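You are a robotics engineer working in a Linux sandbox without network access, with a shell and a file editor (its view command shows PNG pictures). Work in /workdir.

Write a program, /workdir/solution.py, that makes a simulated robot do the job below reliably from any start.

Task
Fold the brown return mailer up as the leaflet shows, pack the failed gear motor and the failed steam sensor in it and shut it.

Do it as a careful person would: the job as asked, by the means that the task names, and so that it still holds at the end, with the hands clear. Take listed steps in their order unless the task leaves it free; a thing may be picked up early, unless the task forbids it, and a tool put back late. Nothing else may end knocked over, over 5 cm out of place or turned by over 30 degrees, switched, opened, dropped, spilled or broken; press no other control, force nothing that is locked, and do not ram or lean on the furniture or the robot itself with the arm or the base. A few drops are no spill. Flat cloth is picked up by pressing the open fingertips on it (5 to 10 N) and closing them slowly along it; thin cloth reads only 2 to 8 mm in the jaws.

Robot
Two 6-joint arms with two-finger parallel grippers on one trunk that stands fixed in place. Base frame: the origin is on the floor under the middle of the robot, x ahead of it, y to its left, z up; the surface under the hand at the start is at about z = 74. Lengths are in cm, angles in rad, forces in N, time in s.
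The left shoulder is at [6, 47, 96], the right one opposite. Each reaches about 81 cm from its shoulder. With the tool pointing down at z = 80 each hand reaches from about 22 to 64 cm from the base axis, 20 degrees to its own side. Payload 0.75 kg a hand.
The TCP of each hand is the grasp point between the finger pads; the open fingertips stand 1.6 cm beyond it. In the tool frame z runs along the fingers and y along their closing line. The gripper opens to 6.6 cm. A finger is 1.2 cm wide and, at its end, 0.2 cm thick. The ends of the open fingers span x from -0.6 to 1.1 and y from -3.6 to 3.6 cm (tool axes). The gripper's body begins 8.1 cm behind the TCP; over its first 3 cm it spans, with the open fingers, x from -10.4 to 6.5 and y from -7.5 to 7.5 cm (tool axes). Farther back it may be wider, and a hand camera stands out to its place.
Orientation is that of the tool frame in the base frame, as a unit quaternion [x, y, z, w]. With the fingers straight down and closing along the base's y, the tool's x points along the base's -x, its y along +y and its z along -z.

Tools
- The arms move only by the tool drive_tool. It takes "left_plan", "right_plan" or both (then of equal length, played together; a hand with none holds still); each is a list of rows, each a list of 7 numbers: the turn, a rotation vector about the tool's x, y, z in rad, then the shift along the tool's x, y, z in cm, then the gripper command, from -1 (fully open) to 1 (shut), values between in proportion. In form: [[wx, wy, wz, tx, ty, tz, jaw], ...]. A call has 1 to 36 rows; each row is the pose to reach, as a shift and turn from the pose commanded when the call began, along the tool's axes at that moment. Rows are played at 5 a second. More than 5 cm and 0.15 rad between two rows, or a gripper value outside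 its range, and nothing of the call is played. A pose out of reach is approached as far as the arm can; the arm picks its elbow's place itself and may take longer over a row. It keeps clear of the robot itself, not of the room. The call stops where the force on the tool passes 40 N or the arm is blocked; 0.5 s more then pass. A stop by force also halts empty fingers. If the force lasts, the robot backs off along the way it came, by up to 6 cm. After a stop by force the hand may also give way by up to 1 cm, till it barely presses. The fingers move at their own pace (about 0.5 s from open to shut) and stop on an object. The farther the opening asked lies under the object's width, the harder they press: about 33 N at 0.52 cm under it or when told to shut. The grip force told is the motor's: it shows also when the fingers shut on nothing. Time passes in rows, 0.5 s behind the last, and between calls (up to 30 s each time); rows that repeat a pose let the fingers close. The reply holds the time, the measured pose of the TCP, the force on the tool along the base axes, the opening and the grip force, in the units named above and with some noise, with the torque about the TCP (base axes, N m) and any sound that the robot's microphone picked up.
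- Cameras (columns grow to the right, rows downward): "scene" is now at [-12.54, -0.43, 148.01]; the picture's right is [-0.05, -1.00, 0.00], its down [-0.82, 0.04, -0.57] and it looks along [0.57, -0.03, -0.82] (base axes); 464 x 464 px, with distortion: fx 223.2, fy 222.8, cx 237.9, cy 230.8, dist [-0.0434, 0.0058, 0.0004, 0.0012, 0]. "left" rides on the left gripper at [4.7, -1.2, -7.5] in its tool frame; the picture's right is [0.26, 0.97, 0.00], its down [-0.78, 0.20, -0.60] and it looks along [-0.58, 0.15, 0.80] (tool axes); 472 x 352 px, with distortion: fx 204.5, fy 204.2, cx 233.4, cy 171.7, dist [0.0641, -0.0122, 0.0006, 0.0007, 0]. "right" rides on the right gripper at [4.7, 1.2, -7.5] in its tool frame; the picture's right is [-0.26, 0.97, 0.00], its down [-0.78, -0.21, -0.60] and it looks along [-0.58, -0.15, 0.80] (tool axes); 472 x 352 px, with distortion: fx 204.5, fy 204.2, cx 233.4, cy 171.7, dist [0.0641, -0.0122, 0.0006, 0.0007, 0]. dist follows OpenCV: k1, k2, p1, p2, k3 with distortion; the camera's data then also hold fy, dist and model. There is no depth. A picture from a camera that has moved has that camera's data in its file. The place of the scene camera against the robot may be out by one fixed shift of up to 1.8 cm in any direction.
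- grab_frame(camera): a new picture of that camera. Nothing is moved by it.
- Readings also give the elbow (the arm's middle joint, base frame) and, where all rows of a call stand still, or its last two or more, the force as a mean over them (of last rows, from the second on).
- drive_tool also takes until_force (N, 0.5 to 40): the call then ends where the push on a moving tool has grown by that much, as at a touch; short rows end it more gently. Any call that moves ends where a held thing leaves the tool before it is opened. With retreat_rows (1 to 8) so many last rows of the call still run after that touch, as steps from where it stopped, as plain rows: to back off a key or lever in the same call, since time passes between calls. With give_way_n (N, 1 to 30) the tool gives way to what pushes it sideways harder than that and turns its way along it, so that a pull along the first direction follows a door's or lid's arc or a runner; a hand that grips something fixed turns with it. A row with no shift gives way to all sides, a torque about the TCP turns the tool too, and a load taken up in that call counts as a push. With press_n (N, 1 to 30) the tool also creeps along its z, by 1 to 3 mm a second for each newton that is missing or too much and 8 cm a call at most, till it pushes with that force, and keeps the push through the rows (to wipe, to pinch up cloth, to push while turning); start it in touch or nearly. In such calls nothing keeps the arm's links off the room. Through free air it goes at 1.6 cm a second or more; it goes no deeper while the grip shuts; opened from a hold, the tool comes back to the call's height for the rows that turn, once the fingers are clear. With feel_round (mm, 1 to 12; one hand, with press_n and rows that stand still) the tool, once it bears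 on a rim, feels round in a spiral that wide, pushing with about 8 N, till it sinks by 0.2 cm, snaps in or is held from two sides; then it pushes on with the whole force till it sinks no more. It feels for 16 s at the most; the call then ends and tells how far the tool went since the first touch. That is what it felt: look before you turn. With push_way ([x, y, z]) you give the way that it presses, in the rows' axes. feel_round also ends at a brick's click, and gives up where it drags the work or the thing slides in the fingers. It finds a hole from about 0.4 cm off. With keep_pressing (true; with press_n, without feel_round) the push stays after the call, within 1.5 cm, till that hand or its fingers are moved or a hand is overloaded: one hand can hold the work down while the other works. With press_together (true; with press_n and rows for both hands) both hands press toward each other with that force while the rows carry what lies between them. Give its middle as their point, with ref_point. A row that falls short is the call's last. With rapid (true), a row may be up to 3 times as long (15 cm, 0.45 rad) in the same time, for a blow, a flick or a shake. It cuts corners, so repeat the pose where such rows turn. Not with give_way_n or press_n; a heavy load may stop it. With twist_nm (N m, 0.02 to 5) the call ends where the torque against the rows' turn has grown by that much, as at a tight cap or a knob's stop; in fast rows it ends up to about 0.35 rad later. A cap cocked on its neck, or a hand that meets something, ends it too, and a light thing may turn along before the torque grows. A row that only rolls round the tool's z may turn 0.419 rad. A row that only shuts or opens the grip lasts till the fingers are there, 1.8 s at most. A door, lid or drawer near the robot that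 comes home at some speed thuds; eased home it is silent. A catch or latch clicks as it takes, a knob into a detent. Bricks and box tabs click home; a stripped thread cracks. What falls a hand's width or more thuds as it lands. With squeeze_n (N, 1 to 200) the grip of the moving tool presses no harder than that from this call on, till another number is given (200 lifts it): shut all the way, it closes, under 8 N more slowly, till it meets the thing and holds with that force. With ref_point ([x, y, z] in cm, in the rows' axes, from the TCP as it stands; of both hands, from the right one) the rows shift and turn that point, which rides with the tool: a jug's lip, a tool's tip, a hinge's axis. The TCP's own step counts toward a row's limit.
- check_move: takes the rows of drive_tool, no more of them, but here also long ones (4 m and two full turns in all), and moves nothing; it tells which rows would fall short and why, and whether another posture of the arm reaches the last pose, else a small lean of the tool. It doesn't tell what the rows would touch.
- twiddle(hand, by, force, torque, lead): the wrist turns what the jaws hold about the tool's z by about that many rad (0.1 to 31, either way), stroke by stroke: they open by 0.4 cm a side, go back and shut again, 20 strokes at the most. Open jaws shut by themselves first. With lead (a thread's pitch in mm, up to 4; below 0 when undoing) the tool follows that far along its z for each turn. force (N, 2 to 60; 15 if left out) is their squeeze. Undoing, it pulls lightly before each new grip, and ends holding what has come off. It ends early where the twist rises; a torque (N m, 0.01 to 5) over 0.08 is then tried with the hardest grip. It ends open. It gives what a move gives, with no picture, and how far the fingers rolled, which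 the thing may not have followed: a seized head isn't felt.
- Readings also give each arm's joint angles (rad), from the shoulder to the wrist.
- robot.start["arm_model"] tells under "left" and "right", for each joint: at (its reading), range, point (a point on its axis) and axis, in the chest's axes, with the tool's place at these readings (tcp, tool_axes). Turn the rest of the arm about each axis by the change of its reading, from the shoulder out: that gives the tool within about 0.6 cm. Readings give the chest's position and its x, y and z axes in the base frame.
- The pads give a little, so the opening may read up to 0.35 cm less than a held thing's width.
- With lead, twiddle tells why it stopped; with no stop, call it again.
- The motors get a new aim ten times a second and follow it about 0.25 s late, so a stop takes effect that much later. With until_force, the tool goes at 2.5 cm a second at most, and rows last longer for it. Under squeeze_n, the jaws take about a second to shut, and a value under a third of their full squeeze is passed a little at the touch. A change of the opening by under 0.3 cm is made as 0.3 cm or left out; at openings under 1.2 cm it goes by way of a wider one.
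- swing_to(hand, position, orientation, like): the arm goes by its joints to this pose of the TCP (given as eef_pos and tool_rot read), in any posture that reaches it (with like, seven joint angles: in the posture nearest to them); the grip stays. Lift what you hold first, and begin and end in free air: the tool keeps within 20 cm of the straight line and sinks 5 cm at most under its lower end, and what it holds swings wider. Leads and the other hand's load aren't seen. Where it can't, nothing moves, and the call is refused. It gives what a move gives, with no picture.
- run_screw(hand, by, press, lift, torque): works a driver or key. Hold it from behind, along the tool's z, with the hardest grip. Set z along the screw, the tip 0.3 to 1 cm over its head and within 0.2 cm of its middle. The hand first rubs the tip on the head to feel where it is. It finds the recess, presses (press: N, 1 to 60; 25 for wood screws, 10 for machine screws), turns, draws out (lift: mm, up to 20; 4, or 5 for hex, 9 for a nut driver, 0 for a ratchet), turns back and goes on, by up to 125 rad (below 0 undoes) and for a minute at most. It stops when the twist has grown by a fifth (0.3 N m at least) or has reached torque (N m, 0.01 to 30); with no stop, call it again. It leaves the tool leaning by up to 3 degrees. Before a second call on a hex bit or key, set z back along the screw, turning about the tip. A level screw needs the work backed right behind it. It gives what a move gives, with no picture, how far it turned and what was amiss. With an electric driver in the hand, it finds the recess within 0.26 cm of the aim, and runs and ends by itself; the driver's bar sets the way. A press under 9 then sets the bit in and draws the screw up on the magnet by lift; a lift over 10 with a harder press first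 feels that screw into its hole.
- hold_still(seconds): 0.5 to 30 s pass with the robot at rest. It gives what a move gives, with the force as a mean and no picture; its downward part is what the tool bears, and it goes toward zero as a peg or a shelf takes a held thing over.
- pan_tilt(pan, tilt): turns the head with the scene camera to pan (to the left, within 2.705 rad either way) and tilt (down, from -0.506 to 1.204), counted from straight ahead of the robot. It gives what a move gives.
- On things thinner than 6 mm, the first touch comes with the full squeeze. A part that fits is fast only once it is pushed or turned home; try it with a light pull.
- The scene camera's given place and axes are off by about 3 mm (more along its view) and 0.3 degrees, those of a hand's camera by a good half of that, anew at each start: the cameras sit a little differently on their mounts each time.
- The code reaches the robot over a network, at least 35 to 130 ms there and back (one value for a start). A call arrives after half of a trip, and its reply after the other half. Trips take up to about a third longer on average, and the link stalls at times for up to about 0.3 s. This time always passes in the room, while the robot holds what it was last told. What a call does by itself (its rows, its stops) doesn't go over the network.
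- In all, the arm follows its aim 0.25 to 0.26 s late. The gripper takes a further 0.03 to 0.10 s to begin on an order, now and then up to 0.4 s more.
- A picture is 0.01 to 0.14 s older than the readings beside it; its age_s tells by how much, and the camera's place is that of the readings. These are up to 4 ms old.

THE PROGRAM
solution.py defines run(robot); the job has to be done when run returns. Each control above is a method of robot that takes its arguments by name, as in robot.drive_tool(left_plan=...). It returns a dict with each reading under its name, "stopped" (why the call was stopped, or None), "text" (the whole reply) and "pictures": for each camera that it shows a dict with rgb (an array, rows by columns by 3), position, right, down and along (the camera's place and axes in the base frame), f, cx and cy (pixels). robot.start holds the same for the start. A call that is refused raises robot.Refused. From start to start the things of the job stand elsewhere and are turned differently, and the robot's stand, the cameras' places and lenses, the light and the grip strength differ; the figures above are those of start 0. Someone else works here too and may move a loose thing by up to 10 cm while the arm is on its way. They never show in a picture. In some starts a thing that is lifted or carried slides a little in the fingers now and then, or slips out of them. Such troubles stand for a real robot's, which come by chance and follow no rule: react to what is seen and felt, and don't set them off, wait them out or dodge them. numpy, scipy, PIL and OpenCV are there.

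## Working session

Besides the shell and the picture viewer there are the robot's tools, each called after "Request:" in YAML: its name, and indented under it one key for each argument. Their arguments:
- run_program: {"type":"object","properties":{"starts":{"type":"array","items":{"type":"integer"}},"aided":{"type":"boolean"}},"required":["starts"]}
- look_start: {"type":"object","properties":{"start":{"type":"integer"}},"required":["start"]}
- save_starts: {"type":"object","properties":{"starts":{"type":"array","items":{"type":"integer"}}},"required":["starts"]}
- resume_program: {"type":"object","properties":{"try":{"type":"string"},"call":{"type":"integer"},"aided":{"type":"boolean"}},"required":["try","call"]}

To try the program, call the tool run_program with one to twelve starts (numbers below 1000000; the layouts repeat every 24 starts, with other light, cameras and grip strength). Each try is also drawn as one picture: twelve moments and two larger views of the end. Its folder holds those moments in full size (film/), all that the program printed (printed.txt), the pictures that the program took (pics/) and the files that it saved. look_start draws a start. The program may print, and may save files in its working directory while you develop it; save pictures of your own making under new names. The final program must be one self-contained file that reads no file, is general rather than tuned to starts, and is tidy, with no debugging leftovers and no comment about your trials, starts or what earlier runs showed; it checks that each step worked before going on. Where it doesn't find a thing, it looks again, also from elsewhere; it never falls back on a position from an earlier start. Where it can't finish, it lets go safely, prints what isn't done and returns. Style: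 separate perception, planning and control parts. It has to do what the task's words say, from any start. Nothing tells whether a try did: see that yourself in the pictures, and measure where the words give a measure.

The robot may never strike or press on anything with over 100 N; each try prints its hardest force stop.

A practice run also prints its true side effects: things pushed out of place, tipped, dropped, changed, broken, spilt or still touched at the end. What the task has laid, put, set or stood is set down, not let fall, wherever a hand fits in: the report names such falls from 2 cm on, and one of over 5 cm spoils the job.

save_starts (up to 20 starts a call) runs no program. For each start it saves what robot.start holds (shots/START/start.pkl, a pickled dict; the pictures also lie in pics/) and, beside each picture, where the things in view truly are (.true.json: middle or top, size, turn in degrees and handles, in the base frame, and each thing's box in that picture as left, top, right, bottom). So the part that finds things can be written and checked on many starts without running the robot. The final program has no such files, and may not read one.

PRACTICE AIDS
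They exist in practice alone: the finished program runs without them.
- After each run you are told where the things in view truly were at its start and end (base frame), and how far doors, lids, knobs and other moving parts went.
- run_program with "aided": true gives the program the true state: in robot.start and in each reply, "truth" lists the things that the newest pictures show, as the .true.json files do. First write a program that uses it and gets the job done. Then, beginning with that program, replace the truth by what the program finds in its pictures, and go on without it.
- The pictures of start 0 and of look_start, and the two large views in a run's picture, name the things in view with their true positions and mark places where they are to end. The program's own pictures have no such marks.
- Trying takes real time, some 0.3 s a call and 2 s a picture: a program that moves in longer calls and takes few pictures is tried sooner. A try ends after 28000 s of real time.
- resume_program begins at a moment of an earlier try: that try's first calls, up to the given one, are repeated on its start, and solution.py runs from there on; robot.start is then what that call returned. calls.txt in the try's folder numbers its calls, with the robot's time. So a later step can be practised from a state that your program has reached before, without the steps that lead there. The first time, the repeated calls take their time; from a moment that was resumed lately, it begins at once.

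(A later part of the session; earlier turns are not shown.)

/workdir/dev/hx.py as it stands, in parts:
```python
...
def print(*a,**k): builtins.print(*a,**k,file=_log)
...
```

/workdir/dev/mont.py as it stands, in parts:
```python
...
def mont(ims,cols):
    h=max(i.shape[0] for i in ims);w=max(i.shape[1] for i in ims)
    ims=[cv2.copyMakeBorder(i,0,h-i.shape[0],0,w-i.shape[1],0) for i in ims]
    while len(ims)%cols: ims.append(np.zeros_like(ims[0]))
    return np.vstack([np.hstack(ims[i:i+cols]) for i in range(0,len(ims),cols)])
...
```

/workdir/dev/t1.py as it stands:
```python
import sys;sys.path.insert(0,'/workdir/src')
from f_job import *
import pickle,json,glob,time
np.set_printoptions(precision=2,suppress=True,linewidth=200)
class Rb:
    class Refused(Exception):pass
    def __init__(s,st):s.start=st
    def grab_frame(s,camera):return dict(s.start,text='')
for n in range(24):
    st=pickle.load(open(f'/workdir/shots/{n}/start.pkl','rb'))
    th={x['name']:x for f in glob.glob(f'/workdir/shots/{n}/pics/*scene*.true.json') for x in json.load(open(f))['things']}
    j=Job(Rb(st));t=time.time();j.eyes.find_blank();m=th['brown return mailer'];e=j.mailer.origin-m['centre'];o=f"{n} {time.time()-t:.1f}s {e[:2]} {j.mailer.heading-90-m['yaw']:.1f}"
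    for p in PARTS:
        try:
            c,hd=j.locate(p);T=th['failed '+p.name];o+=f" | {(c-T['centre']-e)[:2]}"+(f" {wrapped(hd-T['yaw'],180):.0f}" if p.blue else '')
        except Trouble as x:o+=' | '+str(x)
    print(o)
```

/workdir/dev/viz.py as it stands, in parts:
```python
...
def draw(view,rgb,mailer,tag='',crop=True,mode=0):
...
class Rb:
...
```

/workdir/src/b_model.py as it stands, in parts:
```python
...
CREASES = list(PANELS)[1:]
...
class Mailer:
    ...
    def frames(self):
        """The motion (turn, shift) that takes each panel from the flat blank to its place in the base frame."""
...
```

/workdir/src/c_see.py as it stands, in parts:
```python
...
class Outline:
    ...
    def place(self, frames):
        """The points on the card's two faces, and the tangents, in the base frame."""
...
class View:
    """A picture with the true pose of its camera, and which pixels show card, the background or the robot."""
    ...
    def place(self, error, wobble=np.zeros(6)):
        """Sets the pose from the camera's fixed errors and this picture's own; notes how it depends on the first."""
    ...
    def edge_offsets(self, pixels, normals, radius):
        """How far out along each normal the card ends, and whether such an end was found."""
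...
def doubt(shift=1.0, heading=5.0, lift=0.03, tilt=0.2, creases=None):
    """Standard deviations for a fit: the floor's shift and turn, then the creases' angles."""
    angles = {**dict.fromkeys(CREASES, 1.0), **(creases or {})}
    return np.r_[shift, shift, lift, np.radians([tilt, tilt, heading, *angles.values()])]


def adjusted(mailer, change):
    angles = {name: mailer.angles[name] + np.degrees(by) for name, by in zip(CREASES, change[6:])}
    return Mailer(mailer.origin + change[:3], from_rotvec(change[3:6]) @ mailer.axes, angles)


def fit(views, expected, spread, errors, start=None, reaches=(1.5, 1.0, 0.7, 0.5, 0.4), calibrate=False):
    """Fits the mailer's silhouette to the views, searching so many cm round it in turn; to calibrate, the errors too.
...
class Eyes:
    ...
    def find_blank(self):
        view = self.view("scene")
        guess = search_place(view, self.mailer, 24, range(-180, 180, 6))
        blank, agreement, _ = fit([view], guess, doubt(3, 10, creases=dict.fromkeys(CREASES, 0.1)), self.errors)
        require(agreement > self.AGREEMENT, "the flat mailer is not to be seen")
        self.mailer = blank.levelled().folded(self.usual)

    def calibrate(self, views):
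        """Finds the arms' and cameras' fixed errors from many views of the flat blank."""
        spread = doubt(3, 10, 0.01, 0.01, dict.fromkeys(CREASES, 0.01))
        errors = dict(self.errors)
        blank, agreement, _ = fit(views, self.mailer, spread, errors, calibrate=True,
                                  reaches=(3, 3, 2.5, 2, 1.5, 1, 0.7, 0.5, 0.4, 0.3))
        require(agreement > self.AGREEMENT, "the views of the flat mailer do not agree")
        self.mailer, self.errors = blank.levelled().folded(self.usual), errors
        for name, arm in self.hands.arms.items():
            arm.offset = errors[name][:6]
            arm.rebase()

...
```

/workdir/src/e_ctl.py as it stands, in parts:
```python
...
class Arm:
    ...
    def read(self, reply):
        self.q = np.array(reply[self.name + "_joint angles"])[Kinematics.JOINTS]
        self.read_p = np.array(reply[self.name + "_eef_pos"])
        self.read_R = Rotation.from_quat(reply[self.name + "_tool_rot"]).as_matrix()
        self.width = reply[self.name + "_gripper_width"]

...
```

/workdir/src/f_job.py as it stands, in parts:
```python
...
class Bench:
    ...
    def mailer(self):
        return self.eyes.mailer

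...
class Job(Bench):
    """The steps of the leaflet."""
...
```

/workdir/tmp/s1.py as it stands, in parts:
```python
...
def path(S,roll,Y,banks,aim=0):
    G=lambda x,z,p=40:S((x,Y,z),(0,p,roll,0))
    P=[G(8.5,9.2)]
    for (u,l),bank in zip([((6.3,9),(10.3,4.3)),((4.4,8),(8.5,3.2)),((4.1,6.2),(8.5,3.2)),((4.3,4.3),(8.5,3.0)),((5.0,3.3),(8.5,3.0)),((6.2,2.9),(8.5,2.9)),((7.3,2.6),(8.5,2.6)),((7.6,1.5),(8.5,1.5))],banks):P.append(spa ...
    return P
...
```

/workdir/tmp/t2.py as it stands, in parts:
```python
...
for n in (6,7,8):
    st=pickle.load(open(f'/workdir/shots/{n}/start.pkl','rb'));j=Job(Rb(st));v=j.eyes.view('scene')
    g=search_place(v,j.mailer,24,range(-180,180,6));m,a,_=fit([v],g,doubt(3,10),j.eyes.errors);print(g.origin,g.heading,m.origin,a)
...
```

View /workdir/tmp/a.png

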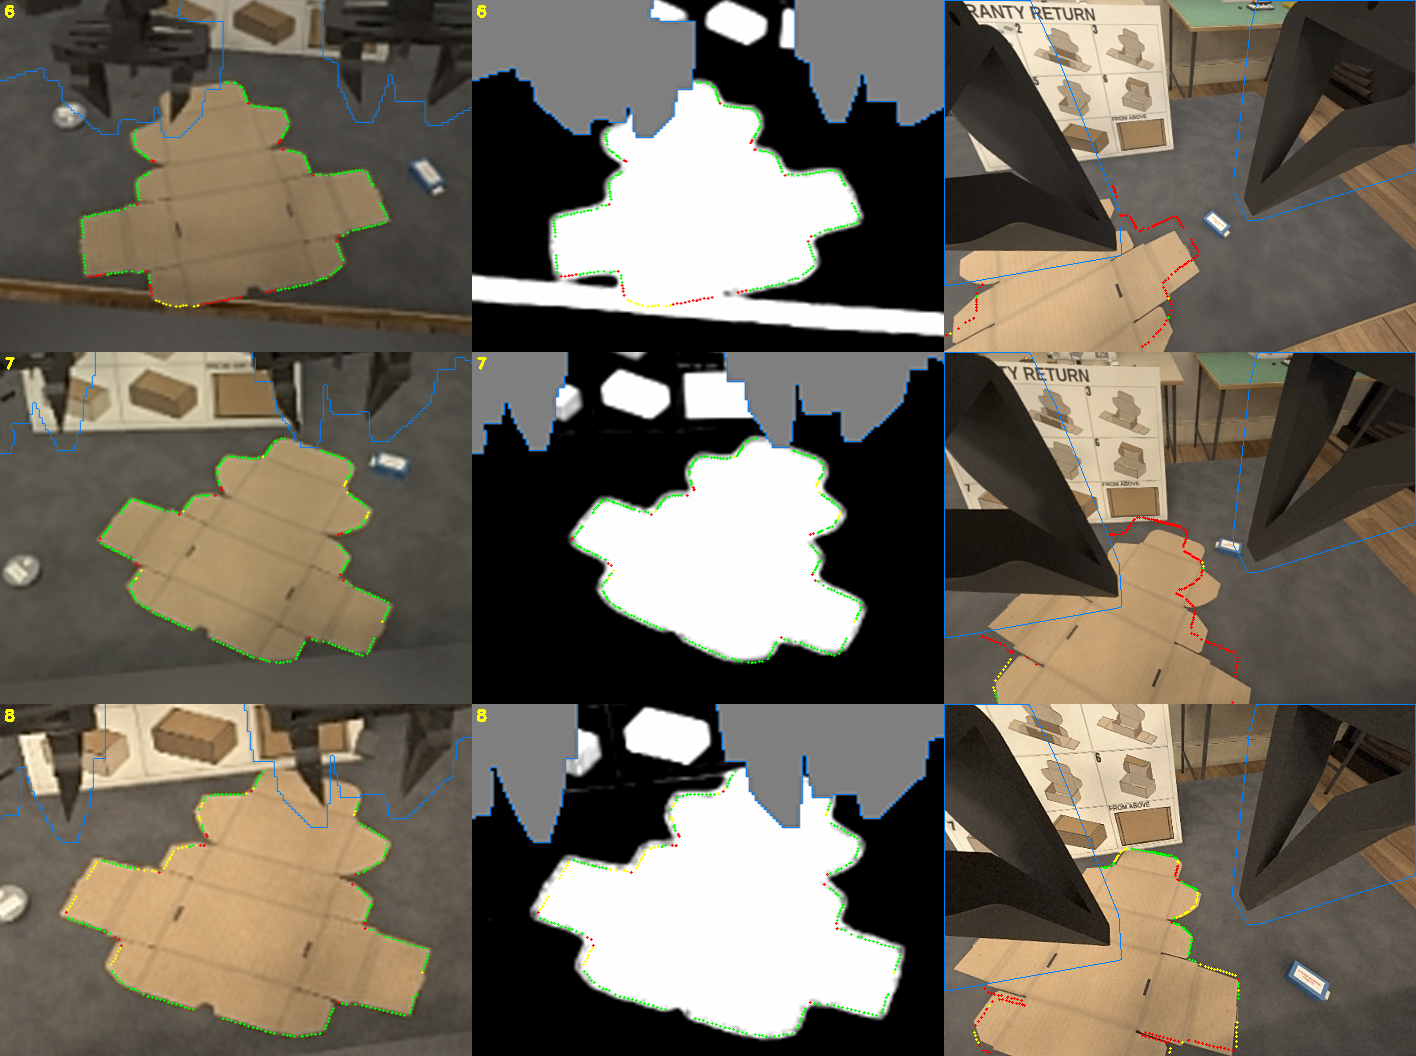

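```bash
cd /workdir/src; python - <<'E'
s=open('c_see.py').read()
s=s.replace('''        blank, agreement, _ = fit([view], guess, doubt(3, 10, creases=dict.fromkeys(CREASES, 0.1)), self.errors)
''','''        blank, agreement, _ = fit([view], guess, FLAT, dict(self.errors), calibrate=True)
''').replace('''        spread = doubt(3, 10, 0.01, 0.01, dict.fromkeys(CREASES, 0.01))
        errors = dict(self.errors)
        blank, agreement, _ = fit(views, self.mailer, spread, errors,''','''        errors = dict(self.errors)
        blank, agreement, _ = fit(views, self.mailer, FLAT, errors,''').replace('''def adjusted(''','''FLAT = doubt(10, 20, 0.01, 0.01, dict.fromkeys(CREASES, 0.01))


def adjusted(''')
open('c_see.py','w').write(s)
E
python /workdir/dev/t1.py
cat > /workdir/tmp/t3.py <<'E'
import sys;sys.path.insert(0,'/workdir/dev')
from viz import *
import c_see
CAL={23:([-0.49,-0.26,0.02,1.84,0.11,-1.76],[1.12,0.14,-0.24,-1.98,-0.79,-1.09]),1:([-0.7,-0.71,0.7,3.23,-1.63,-0.77],[2.19,0.47,-0.5,-6.13,-0.12,-0.72]),2:([0.1,-0.3,0.16,1.01,-0.7,2.62],[-0.01,-0.01,0.36,1.49,-1.8,-1.11])}
_f=c_see.fit
def f(*a,**k):
    r=_f(*a,**k);print('  agreement %.2f'%r[1]);return r
c_see.fit=f
ims=[]
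for n in (23,1,2):
    S,st=pickle.load(open(f'/workdir/runs/028_start{n}/views.pkl','rb'))
    for sub in (range(16),range(0,16,2)):
        j=Job(Rb(st));j.eyes.find_blank();V=[j.eyes.scene];rg=[st['pictures']['scene']['rgb']];t=time.time()
        for i,(h,c,r) in enumerate(S):
            if i//2 not in sub:continue
            for a in j.hands.arms.values():a.read(r)
            V.append(View(h,c,j.hands.arms,j.eyes.errors));rg.append(c['rgb'])
        j.eyes.calibrate(V);E=j.eyes.errors
        print(n,f'{time.time()-t:.1f}s',j.mailer.origin,round(j.mailer.heading-90,1),E['scene'][:3],np.degrees(E['scene'][3:]),'\n   ',np.degrees(E[LEFT][:6])-CAL[n][0],E[LEFT][6:9],np.degrees(E[RIGHT][:6])-CAL[n][1],E[RIGHT][6:9])
    if n==1:ims=[draw(v,r,j.mailer) for v,r in zip(V,rg)][:9]
cv2.imwrite('/workdir/tmp/a.png',mont(ims,3))
E
python /workdir/tmp/t3.py
```

```text
0 0.4s [-0.93 -0.15] 0.2 | [1.91 0.72] | [1.24 0.02] 7
1 0.3s [-0.58  0.45] 0.0 | [1.36 0.74] | [ 0.96 -0.42] -14
2 0.3s [ 0.1  -0.08] -0.3 | [1.41 0.81] | [0.66 0.27] -7
3 0.3s [-0.62 -0.31] 0.5 | [1.67 1.58] | [ 1.17 -0.29] -5
4 0.3s [-0.5   0.28] 0.1 | [1.17 0.67] | [ 0.74 -0.12] 6
5 0.3s [-0.48 -0.31] 0.7 | [1.03 0.54] | [ 0.69 -0.13] -7
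6 0.3s [0.24 0.59] 0.1 | the gear motor is not to be seen | [ 0.92 -0.1 ] -9
7 0.3s [0.03 0.25] 0.3 | [1.01 0.8 ] | the steam sensor is not to be seen
8 0.3s [-0.45 -0.66] -0.2 | [2.14 0.95] | [ 1.4  -0.07] -3
9 0.3s [-1.08  0.34] 0.2 | [1.38 0.57] | [ 1.3  -0.69] -2
10 0.3s [ 0.38 -0.13] -0.1 | [1.79 1.24] | [ 1.42 -0.46] 8
11 0.3s [-0.13 -0.13] 0.1 | [1.36 0.86] | [ 1.4  -0.23] -9
12 0.3s [-0.11 -0.36] 0.6 | [1.34 0.9 ] | [ 1.13 -0.14] -18
13 0.3s [ 0.03 -0.15] 0.3 | [0.85 0.3 ] | [ 0.56 -0.29] 4
14 0.3s [-0.04  0.8 ] -0.5 | [1.3  0.29] | [ 0.88 -0.18] 12
15 0.3s [-0.59  0.11] 0.7 | [1.05 0.62] | [0.79 0.06] -5
16 0.3s [0.2  0.77] -0.2 | [1.97 0.84] | the steam sensor is not to be seen
17 0.3s [-0.25  0.22] 0.0 | [1.4  1.03] | [0.95 0.21] -6
18 0.3s [-0.38  0.24] -0.1 | [1.83 0.62] | [ 2.   -0.76] -12
19 0.3s [-0.41  0.1 ] -0.2 | [0.94 0.16] | [ 0.16 -0.09] 6
20 0.3s [-0.23  0.67] -0.1 | [1.07 0.21] | [ 0.66 -0.41] -1
21 0.3s [-0.62  0.45] 0.1 | [2.78 1.1 ] | [ 2.7 -0.7] -10
22 0.3s [-0.05 -0.55] -0.2 | [0.4  0.58] | [0.25 0.05] 12
23 0.3s [0.56 1.17] 0.4 | [1.18 0.53] | [ 0.97 -0.1 ] 2
  agreement 0.94Traceback (most recent call last):
  File "/workdir/tmp/t3.py", line 16, in <module>
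    for a in j.hands.arms.values():a.read(r)
                                   ~~~~~~^^^
  File "/workdir/src/e_ctl.py", line 27, in read
    self.q = np.array(reply[self.name + "_joint angles"])[Kinematics.JOINTS]
                      ~~~~~^^^^^^^^^^^^^^^^^^^^^^^^^^^^^
KeyError: 'right_joint angles'
```

View /workdir/tmp/a.png

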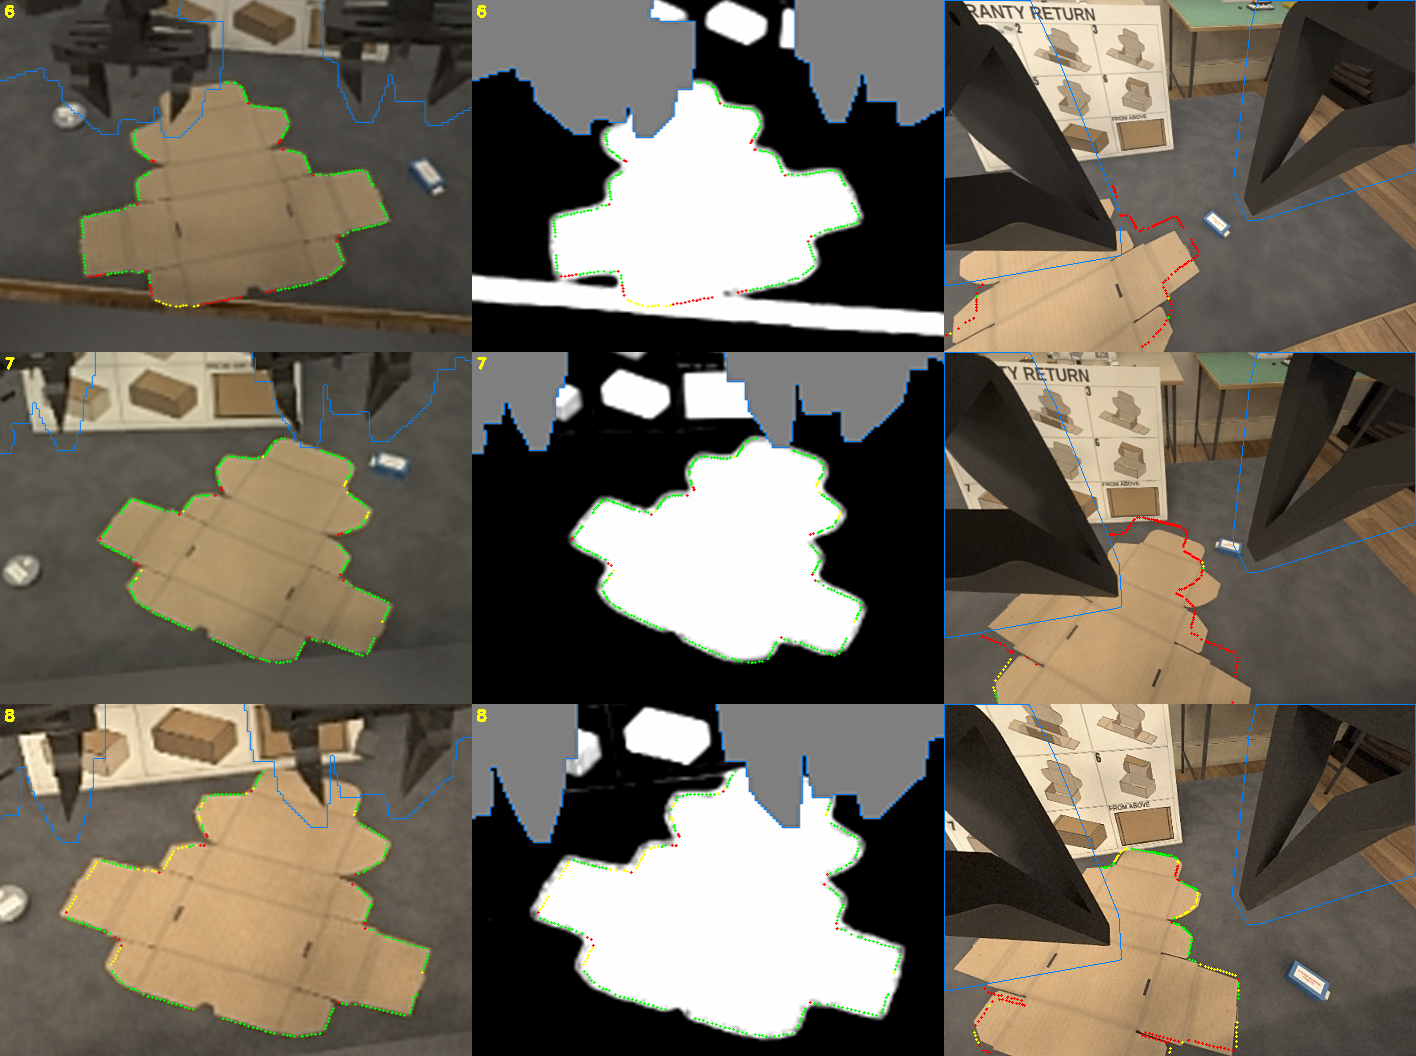

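```bash
cd /workdir/src; cat > /workdir/tmp/t4.py <<'E'
import sys;sys.path.insert(0,'/workdir/dev')
from viz import *
for n in range(0,24,2):
    st=pickle.load(open(f'/workdir/shots/{n}/start.pkl','rb'));o=f'{n}'
    for gam in(1,1.6,2.2):
        j=Job(Rb(st));j.eyes.find_blank();v=j.eyes.scene;m=j.mailer
        rgb=cv2.GaussianBlur((np.float32(st['pictures']['scene']['rgb'])/100)**gam,(0,0),0.7);l=rgb[...,:2].mean(2);b=rgb[...,2];k=np.percentile((l/(b+1e-3))[v.light>25],30);v.brown=(l-k*b)*100
        E=dict(j.eyes.errors);m,a,_=fit([v],m,FLAT,E,calibrate=True)
        i,P,u,nn=v.rim(*OUTLINE.place(m.frames()));off,ok=v.edge_offsets(u,nn,2);ok&=abs(off)<1.2
        c=u.mean(0);A=np.c_[nn,((u-c)*nn).sum(1)/50,np.cross(np.c_[u-c,0*off],np.c_[nn,0*off])[:,2]/50,np.ones(len(u))][ok];x=np.linalg.lstsq(A,off[ok],rcond=None)[0]
        o+=f' | g{gam} bloom {x[-1]:.2f} rms {(off[ok]-A@x).std():.2f} along {E["scene"][:3]@v.axes[:,2]:.2f}'
    print(o)
E
python /workdir/tmp/t4.py
sed -i 's/for a in j.hands.arms.values():a.read(r)/j.hands[h].read(r)/; s/View(h,c,j.hands.arms,/View(h,c,{h:j.hands[h]},/' /workdir/tmp/t3.py; python /workdir/tmp/t3.py
```

```text
0 | g1 bloom 0.28 rms 0.24 along 1.32 | g1.6 bloom 0.00 rms 0.20 along 0.97 | g2.2 bloom -0.12 rms 0.21 along 0.82
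2 | g1 bloom 0.16 rms 0.19 along 0.83 | g1.6 bloom -0.09 rms 0.16 along 0.52 | g2.2 bloom -0.20 rms 0.16 along 0.40
4 | g1 bloom 0.14 rms 0.21 along 1.25 | g1.6 bloom -0.12 rms 0.19 along 0.95 | g2.2 bloom -0.22 rms 0.18 along 0.84
6 | g1 bloom 0.20 rms 0.22 along 0.85 | g1.6 bloom -0.07 rms 0.17 along 0.54 | g2.2 bloom -0.17 rms 0.19 along 0.37
8 | g1 bloom 0.34 rms 0.28 along 1.50 | g1.6 bloom 0.00 rms 0.21 along 1.13 | g2.2 bloom -0.14 rms 0.19 along 1.00
10 | g1 bloom 0.19 rms 0.19 along 1.49 | g1.6 bloom -0.06 rms 0.18 along 1.19 | g2.2 bloom -0.18 rms 0.17 along 1.06
12 | g1 bloom 0.24 rms 0.27 along 1.36 | g1.6 bloom -0.04 rms 0.23 along 0.93 | g2.2 bloom -0.17 rms 0.22 along 0.78
14 | g1 bloom 0.13 rms 0.19 along 1.01 | g1.6 bloom -0.10 rms 0.20 along 0.64 | g2.2 bloom -0.20 rms 0.19 along 0.51
16 | g1 bloom 0.28 rms 0.30 along 1.69 | g1.6 bloom -0.06 rms 0.21 along 1.18 | g2.2 bloom -0.16 rms 0.22 along 0.97
18 | g1 bloom 0.30 rms 0.20 along 1.30 | g1.6 bloom 0.02 rms 0.16 along 0.90 | g2.2 bloom -0.10 rms 0.15 along 0.71
20 | g1 bloom 0.22 rms 0.24 along 0.80 | g1.6 bloom -0.01 rms 0.20 along 0.44 | g2.2 bloom -0.11 rms 0.18 along 0.31
22 | g1 bloom 0.20 rms 0.21 along 0.47 | g1.6 bloom -0.05 rms 0.18 along 0.14 | g2.2 bloom -0.15 rms 0.17 along 0.03
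  agreement 0.94
  agreement 0.87
23 2.1s [35.27 -1.84 74.  ] -81.5 [-0.37 -0.98 -1.17] [-0.08  0.06  0.01] 
    [-0.13  0.19 -0.16  0.01  0.03  0.06] [ 0.04  0.02 -0.11] [-0.01  0.41 -0.44 -0.01  0.04 -0.08] [-0.33  0.12 -0.  ]
  agreement 0.94
  agreement 0.89
23 0.8s [35.31 -1.89 74.  ] -81.5 [-0.34 -1.02 -1.17] [-0.08  0.06 -0.  ] 
    [-0.09  0.21 -0.23 -0.    0.02  0.05] [ 0.03  0.04 -0.09] [-0.08  0.32 -0.36  0.02  0.02 -0.14] [-0.34  0.09  0.02]
  agreement 0.96
  agreement 0.73
1 1.6s [35.48 -6.65 74.  ] -109.2 [ 0.84 -0.78 -1.8 ] [-0.07 -0.1  -0.18] 
    [ 0.15  0.36 -0.64  0.05 -0.05  0.22] [-0.04 -0.03 -0.14] [-0.56 -0.07  0.34 -0.03 -0.08 -0.67] [-0.13  0.19  0.07]
  agreement 0.96
  agreement 0.73
1 0.7s [35.54 -6.61 74.  ] -109.2 [ 0.9  -0.76 -1.79] [-0.08 -0.1  -0.15] 
    [ 0.06  0.21 -0.53  0.06 -0.12  0.2 ] [-0.07 -0.01 -0.06] [-0.6  -0.16  0.32  0.   -0.15 -0.65] [-0.09  0.22  0.09]
  agreement 0.91
  agreement 0.81
2 1.7s [40.29 -1.96 74.  ] -121.0 [ 0.4  -0.07 -1.15] [-0.32 -0.03  0.16] 
    [-0.25  0.3  -0.45 -0.01 -0.09 -0.19] [0.   0.16 0.02] [-0.33  0.29 -0.38  0.01 -0.01 -0.26] [-0.2   0.15  0.05]
  agreement 0.91
  agreement 0.80
2 0.8s [40.31 -1.96 74.  ] -121.1 [ 0.42 -0.07 -1.16] [-0.3  -0.04  0.13] 
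    [-0.27  0.25 -0.43 -0.03 -0.14 -0.21] [-0.01  0.17  0.06] [-0.31  0.33 -0.44  0.03 -0.   -0.22] [-0.17  0.13  0.01]
```

View /workdir/tmp/a.png

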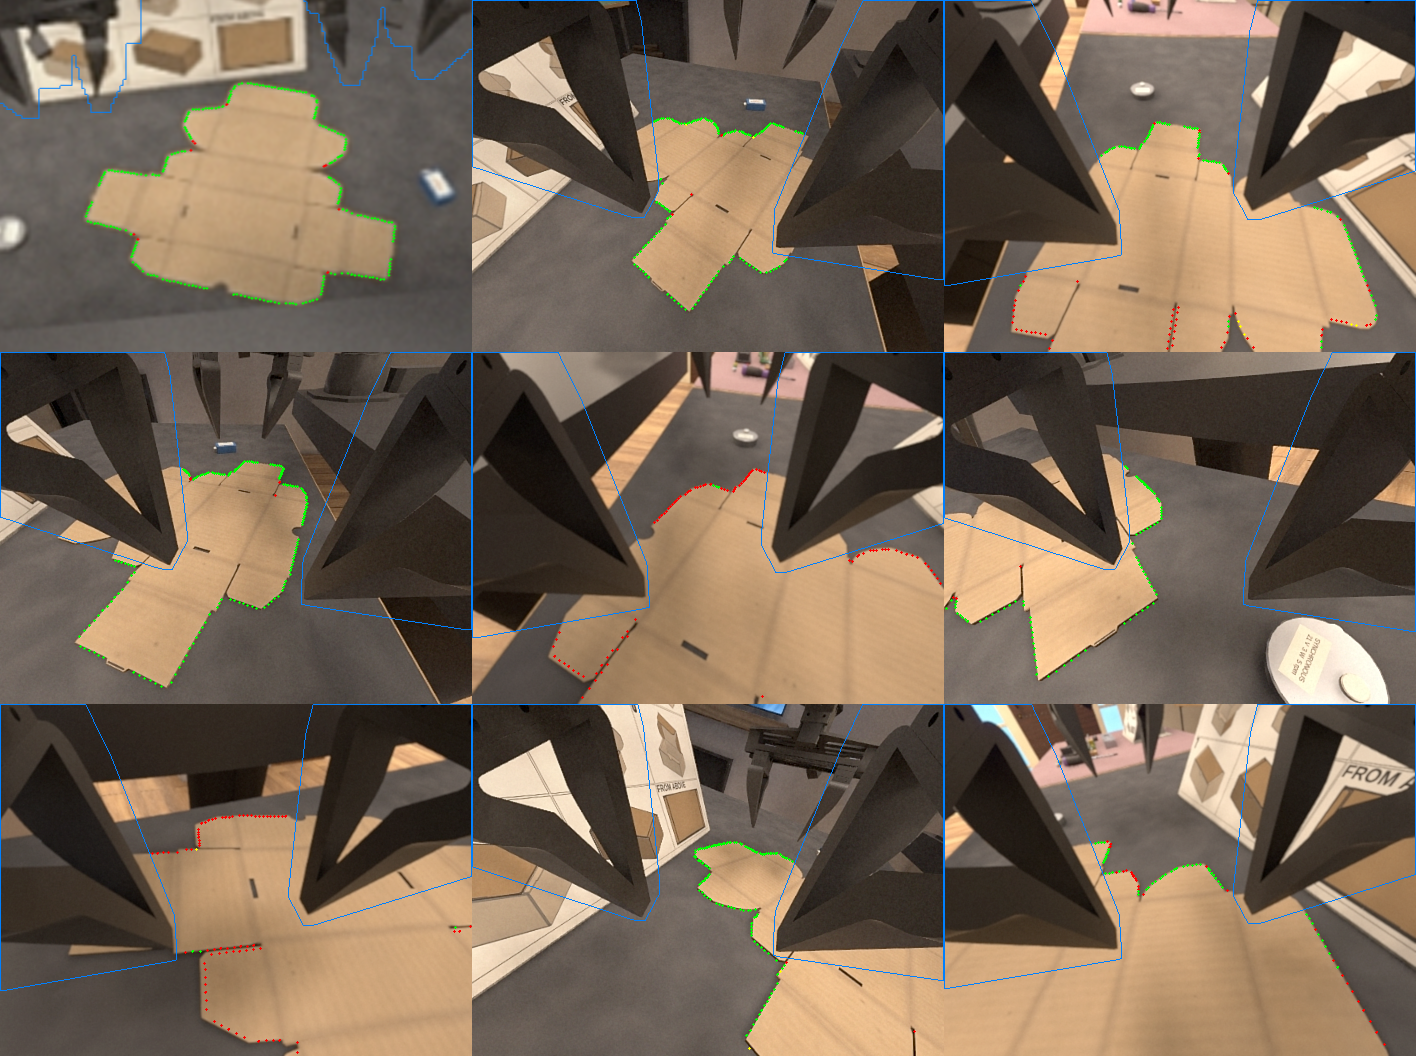

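```bash
cd /workdir; wc -l src/*; cat src/a_base.py src/b_model.py
```

```text
  107 src/a_base.py
  164 src/b_model.py
  352 src/c_see.py
  200 src/d_plan.py
  163 src/e_ctl.py
  485 src/f_job.py
 1471 total
"""Folds the return mailer up, packs the failed gear motor and steam sensor in it, and shuts it.

The parts of this file: geometry, models of the mailer and the robot, perception, planning, control, and the job.
Lengths are in cm and forces in N; angles are in degrees unless they are joint angles or rotation vectors.
"""
from dataclasses import dataclass, field, replace
from functools import partial

import cv2
import numpy as np
from scipy.spatial.transform import Rotation

LEFT, RIGHT = "left", "right"
SIDE = {LEFT: -1, RIGHT: 1}
OTHER = {LEFT: RIGHT, RIGHT: LEFT}
FULL_OPENING = 6.6
TIP_AHEAD = 1.6
TABLE = 74.0
UP = np.array([0.0, 0.0, 1.0])
DOWN = -UP


class Trouble(Exception):
    """An attempt at a step has failed."""


def require(condition, trouble):
    if not condition:
        raise Trouble(trouble)


# ---------------------------------------------------------------------------------------------------------------------
# Geometry
# ---------------------------------------------------------------------------------------------------------------------

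def vec(*values):
    return np.array(values, float)


def unit(v):
    return np.asarray(v, float) / np.linalg.norm(v, axis=-1, keepdims=True)


def sind(degrees):
    return np.sin(np.radians(degrees))


def cosd(degrees):
    return np.cos(np.radians(degrees))


def wrapped(degrees, period=360):
    return (degrees + period / 2) % period - period / 2


def cross_matrix(v):
    return np.array([[0, -v[2], v[1]], [v[2], 0, -v[0]], [-v[1], v[0], 0]])


def from_rotvec(v):
    angle = np.linalg.norm(v)
    if angle < 1e-12:
        return np.eye(3)
    k = cross_matrix(v / angle)
    return np.eye(3) + np.sin(angle) * k + (1 - np.cos(angle)) * k @ k


def rotvec(matrix):
    return Rotation.from_matrix(matrix).as_rotvec()


def turn(axis, degrees):
    return from_rotvec(unit(axis) * np.radians(degrees))


def corners(*spans):
    return np.array([(x, y, z) for x in spans[0] for y in spans[1] for z in spans[2]], float)


@dataclass
class Goal:
    """A pose of the TCP in the base frame, the opening of the jaws, and the force that the tool exerts there."""
    p: np.ndarray
    R: np.ndarray
    opening: float
    force: np.ndarray = field(default_factory=lambda: np.zeros(3))

    def shifted(self, by):
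        return replace(self, p=self.p + by)

    def backed(self, by):
        return self.shifted(-by * self.R[:, 2])

    def opened(self, opening):
        return replace(self, opening=opening)

    def pushing(self, force):
        return replace(self, force=force)

    @property
    def tip(self):
        return self.p + TIP_AHEAD * self.R[:, 2]


def between(a, b, share):
    return Goal(a.p + (b.p - a.p) * share, a.R @ from_rotvec(rotvec(a.R.T @ b.R) * share),
                a.opening + (b.opening - a.opening) * share, a.force + (b.force - a.force) * share)
from a_base import *  #dev


# ---------------------------------------------------------------------------------------------------------------------
# Models. The mailer's frame has its origin under the middle of the floor panel, X to the right and Y towards the lid.
# ---------------------------------------------------------------------------------------------------------------------

CARD = 0.3
MID = CARD / 2


def both_sides(half):
    return [(-x, y) for x, y in half[::-1]] + half


def build_panels():
    """Each panel of the flat blank: its parent, a point on its crease, the crease's direction, its outline."""
    panels = {
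        "floor": (None, None, None, both_sides([(8.33, -4.9), (8.33, 4.9)])),
        "front": ("floor", (0, -4.9), (-1, 0), both_sides([(8, -4.9), (8, -10.7)])),
        "back": ("floor", (0, 4.9), (1, 0), both_sides([(8, 4.9), (8, 10.68)])),
        "lid": ("back", (0, 10.68), (1, 0), both_sides([(7.2, 10.68), (7.2, 20.18)])),
        "flap": ("lid", (0, 20.18), (1, 0), both_sides([(6.6, 20.18), (6.6, 23.4), (6.2, 24.5), (5, 25.3)])),
    }
    ear = [(8, 5.4), (12.4, 5.4), (12.4, 8.9), (10, 10.3), (8, 10.5)]
    wing = [(7.2, 11), (8.3, 11.25), (9.2, 11.8), (10, 12.5), (11, 13.7), (11.85, 15), (11.85, 17.9), (7.2, 19.5)]
    for hand, side in SIDE.items():
        for name, parent, outline in [
                ("front ear", "front", [(x, -y) for x, y in ear]),
                ("back ear", "back", ear),
                ("wing", "lid", wing),
                ("outer", "floor", [(8.33, -5), (14.14, -5), (14.14, 5), (8.33, 5)]),
                ("top", hand + " outer", [(14.14, -4.65), (14.81, -4.65), (14.81, 4.65), (14.14, 4.65)]),
                ("inner", hand + " top", [(14.81, -4.6), (20.35, -4.35), (20.35, 4.35), (14.81, 4.6)])]:
            outline = [(side * x, y) for x, y in outline]
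            panels[f"{hand} {name}"] = (parent, (outline[0][0], 0), (0, -side), outline)
    return panels


PANELS = build_panels()
CREASES = list(PANELS)[1:]


@dataclass
class Mailer:
    """The pose of the floor panel, and how far each crease is folded."""
    origin: np.ndarray
    axes: np.ndarray
    angles: dict = field(default_factory=lambda: dict.fromkeys(CREASES, 0.0))

    @property
    def heading(self):
        """By how much the lid's direction is turned to the left from straight ahead."""
        return wrapped(np.degrees(np.arctan2(self.axes[1, 0], self.axes[0, 0])) + 90)

    def placed(self, x, y, heading):
        return replace(self, origin=vec(x, y, TABLE), axes=turn(UP, heading - 90))

    def moved(self, shift, degrees=0.0):
        return replace(self, origin=self.origin + shift, axes=turn(UP, degrees) @ self.axes)

    def levelled(self):
        return self.placed(*self.origin[:2], self.heading)

    def folded(self, changes):
        return replace(self, angles={**self.angles, **changes})

    def frames(self):
        """The motion (turn, shift) that takes each panel from the flat blank to its place in the base frame."""
        frames = {"floor": (self.axes, self.origin)}
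        for name in CREASES:
            parent, point, direction, _ = PANELS[name]
            R0, t0 = frames[parent]
            R = R0 @ from_rotvec(vec(*direction, 0) * np.radians(self.angles[name]))
            frames[name] = (R, t0 + (R0 - R) @ vec(*point, MID))
        return frames


@dataclass(frozen=True)
class Part:
    """A thing to pack; the hand is the one on its side, and the place is its X in the box on that side."""
    name: str
    length: float
    width: float
    height: float
    blue: bool
    hand: str
    place: float


PARTS = [Part("gear motor", 4.9, 4.9, 1.9, False, LEFT, 2.0), Part("steam sensor", 5.4, 2.8, 1.8, True, RIGHT, 3.1)]

FINGER = np.vstack([corners((-0.6, 1.1), (0, 0.25), [1.6]), corners((-2.7, 3.2), (0, 2.8), (-4.7, -7.5))])
HAND_BODY = [corners((-2.3, 2.5), (-7.7, 7.7), (-10.2, -7.5)), corners((4, 6.5), (-2, 2), (-9.3, -7)),
             corners((-10.8, 2), (-2.2, 2.2), (-14, -9.8)), corners((-2.8, 2.8), (-2.8, 2.8), (-23, -10))]


def finger_hulls(pose):
    return [pose.p + ((FINGER + (0, pose.opening / 2, 0)) * (1, side, 1)) @ pose.R.T for side in (-1, 1)]


def body_hulls(pose):
    return [pose.p + block @ pose.R.T for block in HAND_BODY]


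class Kinematics:
    """The six moving joints of one arm."""
    JOINTS = [0, 1, 3, 4, 5, 6]

    def __init__(self, model, chest):
        self.home = np.array(model["at"])[self.JOINTS]
        self.range = np.array(model["range"])[self.JOINTS]
        self.points = np.array(model["point"])[self.JOINTS] + chest
        self.axes = np.array([unit(model["axis"][j]) for j in self.JOINTS])
        self.tcp = np.array(model["tcp"]) + chest
        self.tool = Rotation.from_matrix(np.array(model["tool_axes"]).T).as_matrix()

    def joints(self, q):
        """A point on each joint's axis, the axes, and the pose of the TCP."""
        R, t, points, axes = np.eye(3), np.zeros(3), [], []
        for point, axis, angle in zip(self.points, self.axes, q - self.home):
            points.append(R @ point + t)
            axes.append(R @ axis)
            R = R @ from_rotvec(axis * angle)
            t = points[-1] - R @ point
        return np.array(points), np.array(axes), R @ self.tcp + t, R @ self.tool

    def chain(self, q):
        """The pose of the TCP and its Jacobian."""
        points, axes, p, R = self.joints(q)
        return p, R, np.vstack([np.cross(axes, p - points).T, axes.T])

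    def link_hulls(self, q):
        points, block = self.joints(q)[0], corners(*[(-4, 4)] * 3)
        return [np.vstack([points[a] + block, points[b] + block]) for a, b in ((1, 2), (2, 3), (3, 4))]

    def solve(self, p, R, q):
        """Joint angles near q for a pose, and by how much they miss it."""
        weight = vec(1, 1, 1, 20, 20, 20)
        for _ in range(60):
            p0, R0, J = self.chain(q)
            miss = weight * np.r_[p - p0, rotvec(R @ R0.T)]
            if np.linalg.norm(miss) < 0.01:
                break
            J = weight[:, None] * J
            step = np.linalg.solve(J.T @ J + 0.5 * np.eye(6), J.T @ miss)
            q = np.clip(q + step * min(1, 0.3 / np.abs(step).max()), *self.range.T)
        return q, np.linalg.norm(miss)

    def posture(self, goal, flipped):
        """Joint angles for a pose, with the elbow up and the wrist bent the usual way or flipped."""
        heading = np.arctan2(*(goal.p - self.points[0])[1::-1])
        for twist in (0, -1.5, 1.5):
            for roll in (0, -2, 2):
                q, miss = self.solve(goal.p, goal.R, vec(heading, 0.5, 1.5, twist, -1 if flipped else 1, roll))
                if miss < 0.1 and (q[4] < 0) == flipped:
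                    return q
        raise Trouble(f"no posture of the arm reaches {goal.p.round(1)}")

    def displacement(self, q, change):
        """The rigid motion (turn, shift) of the tool when the joints change."""
        (p0, R0), (p1, R1) = self.joints(q)[2:], self.joints(q + change)[2:]
        D = R1 @ R0.T
        return D, p1 - D @ p0
```

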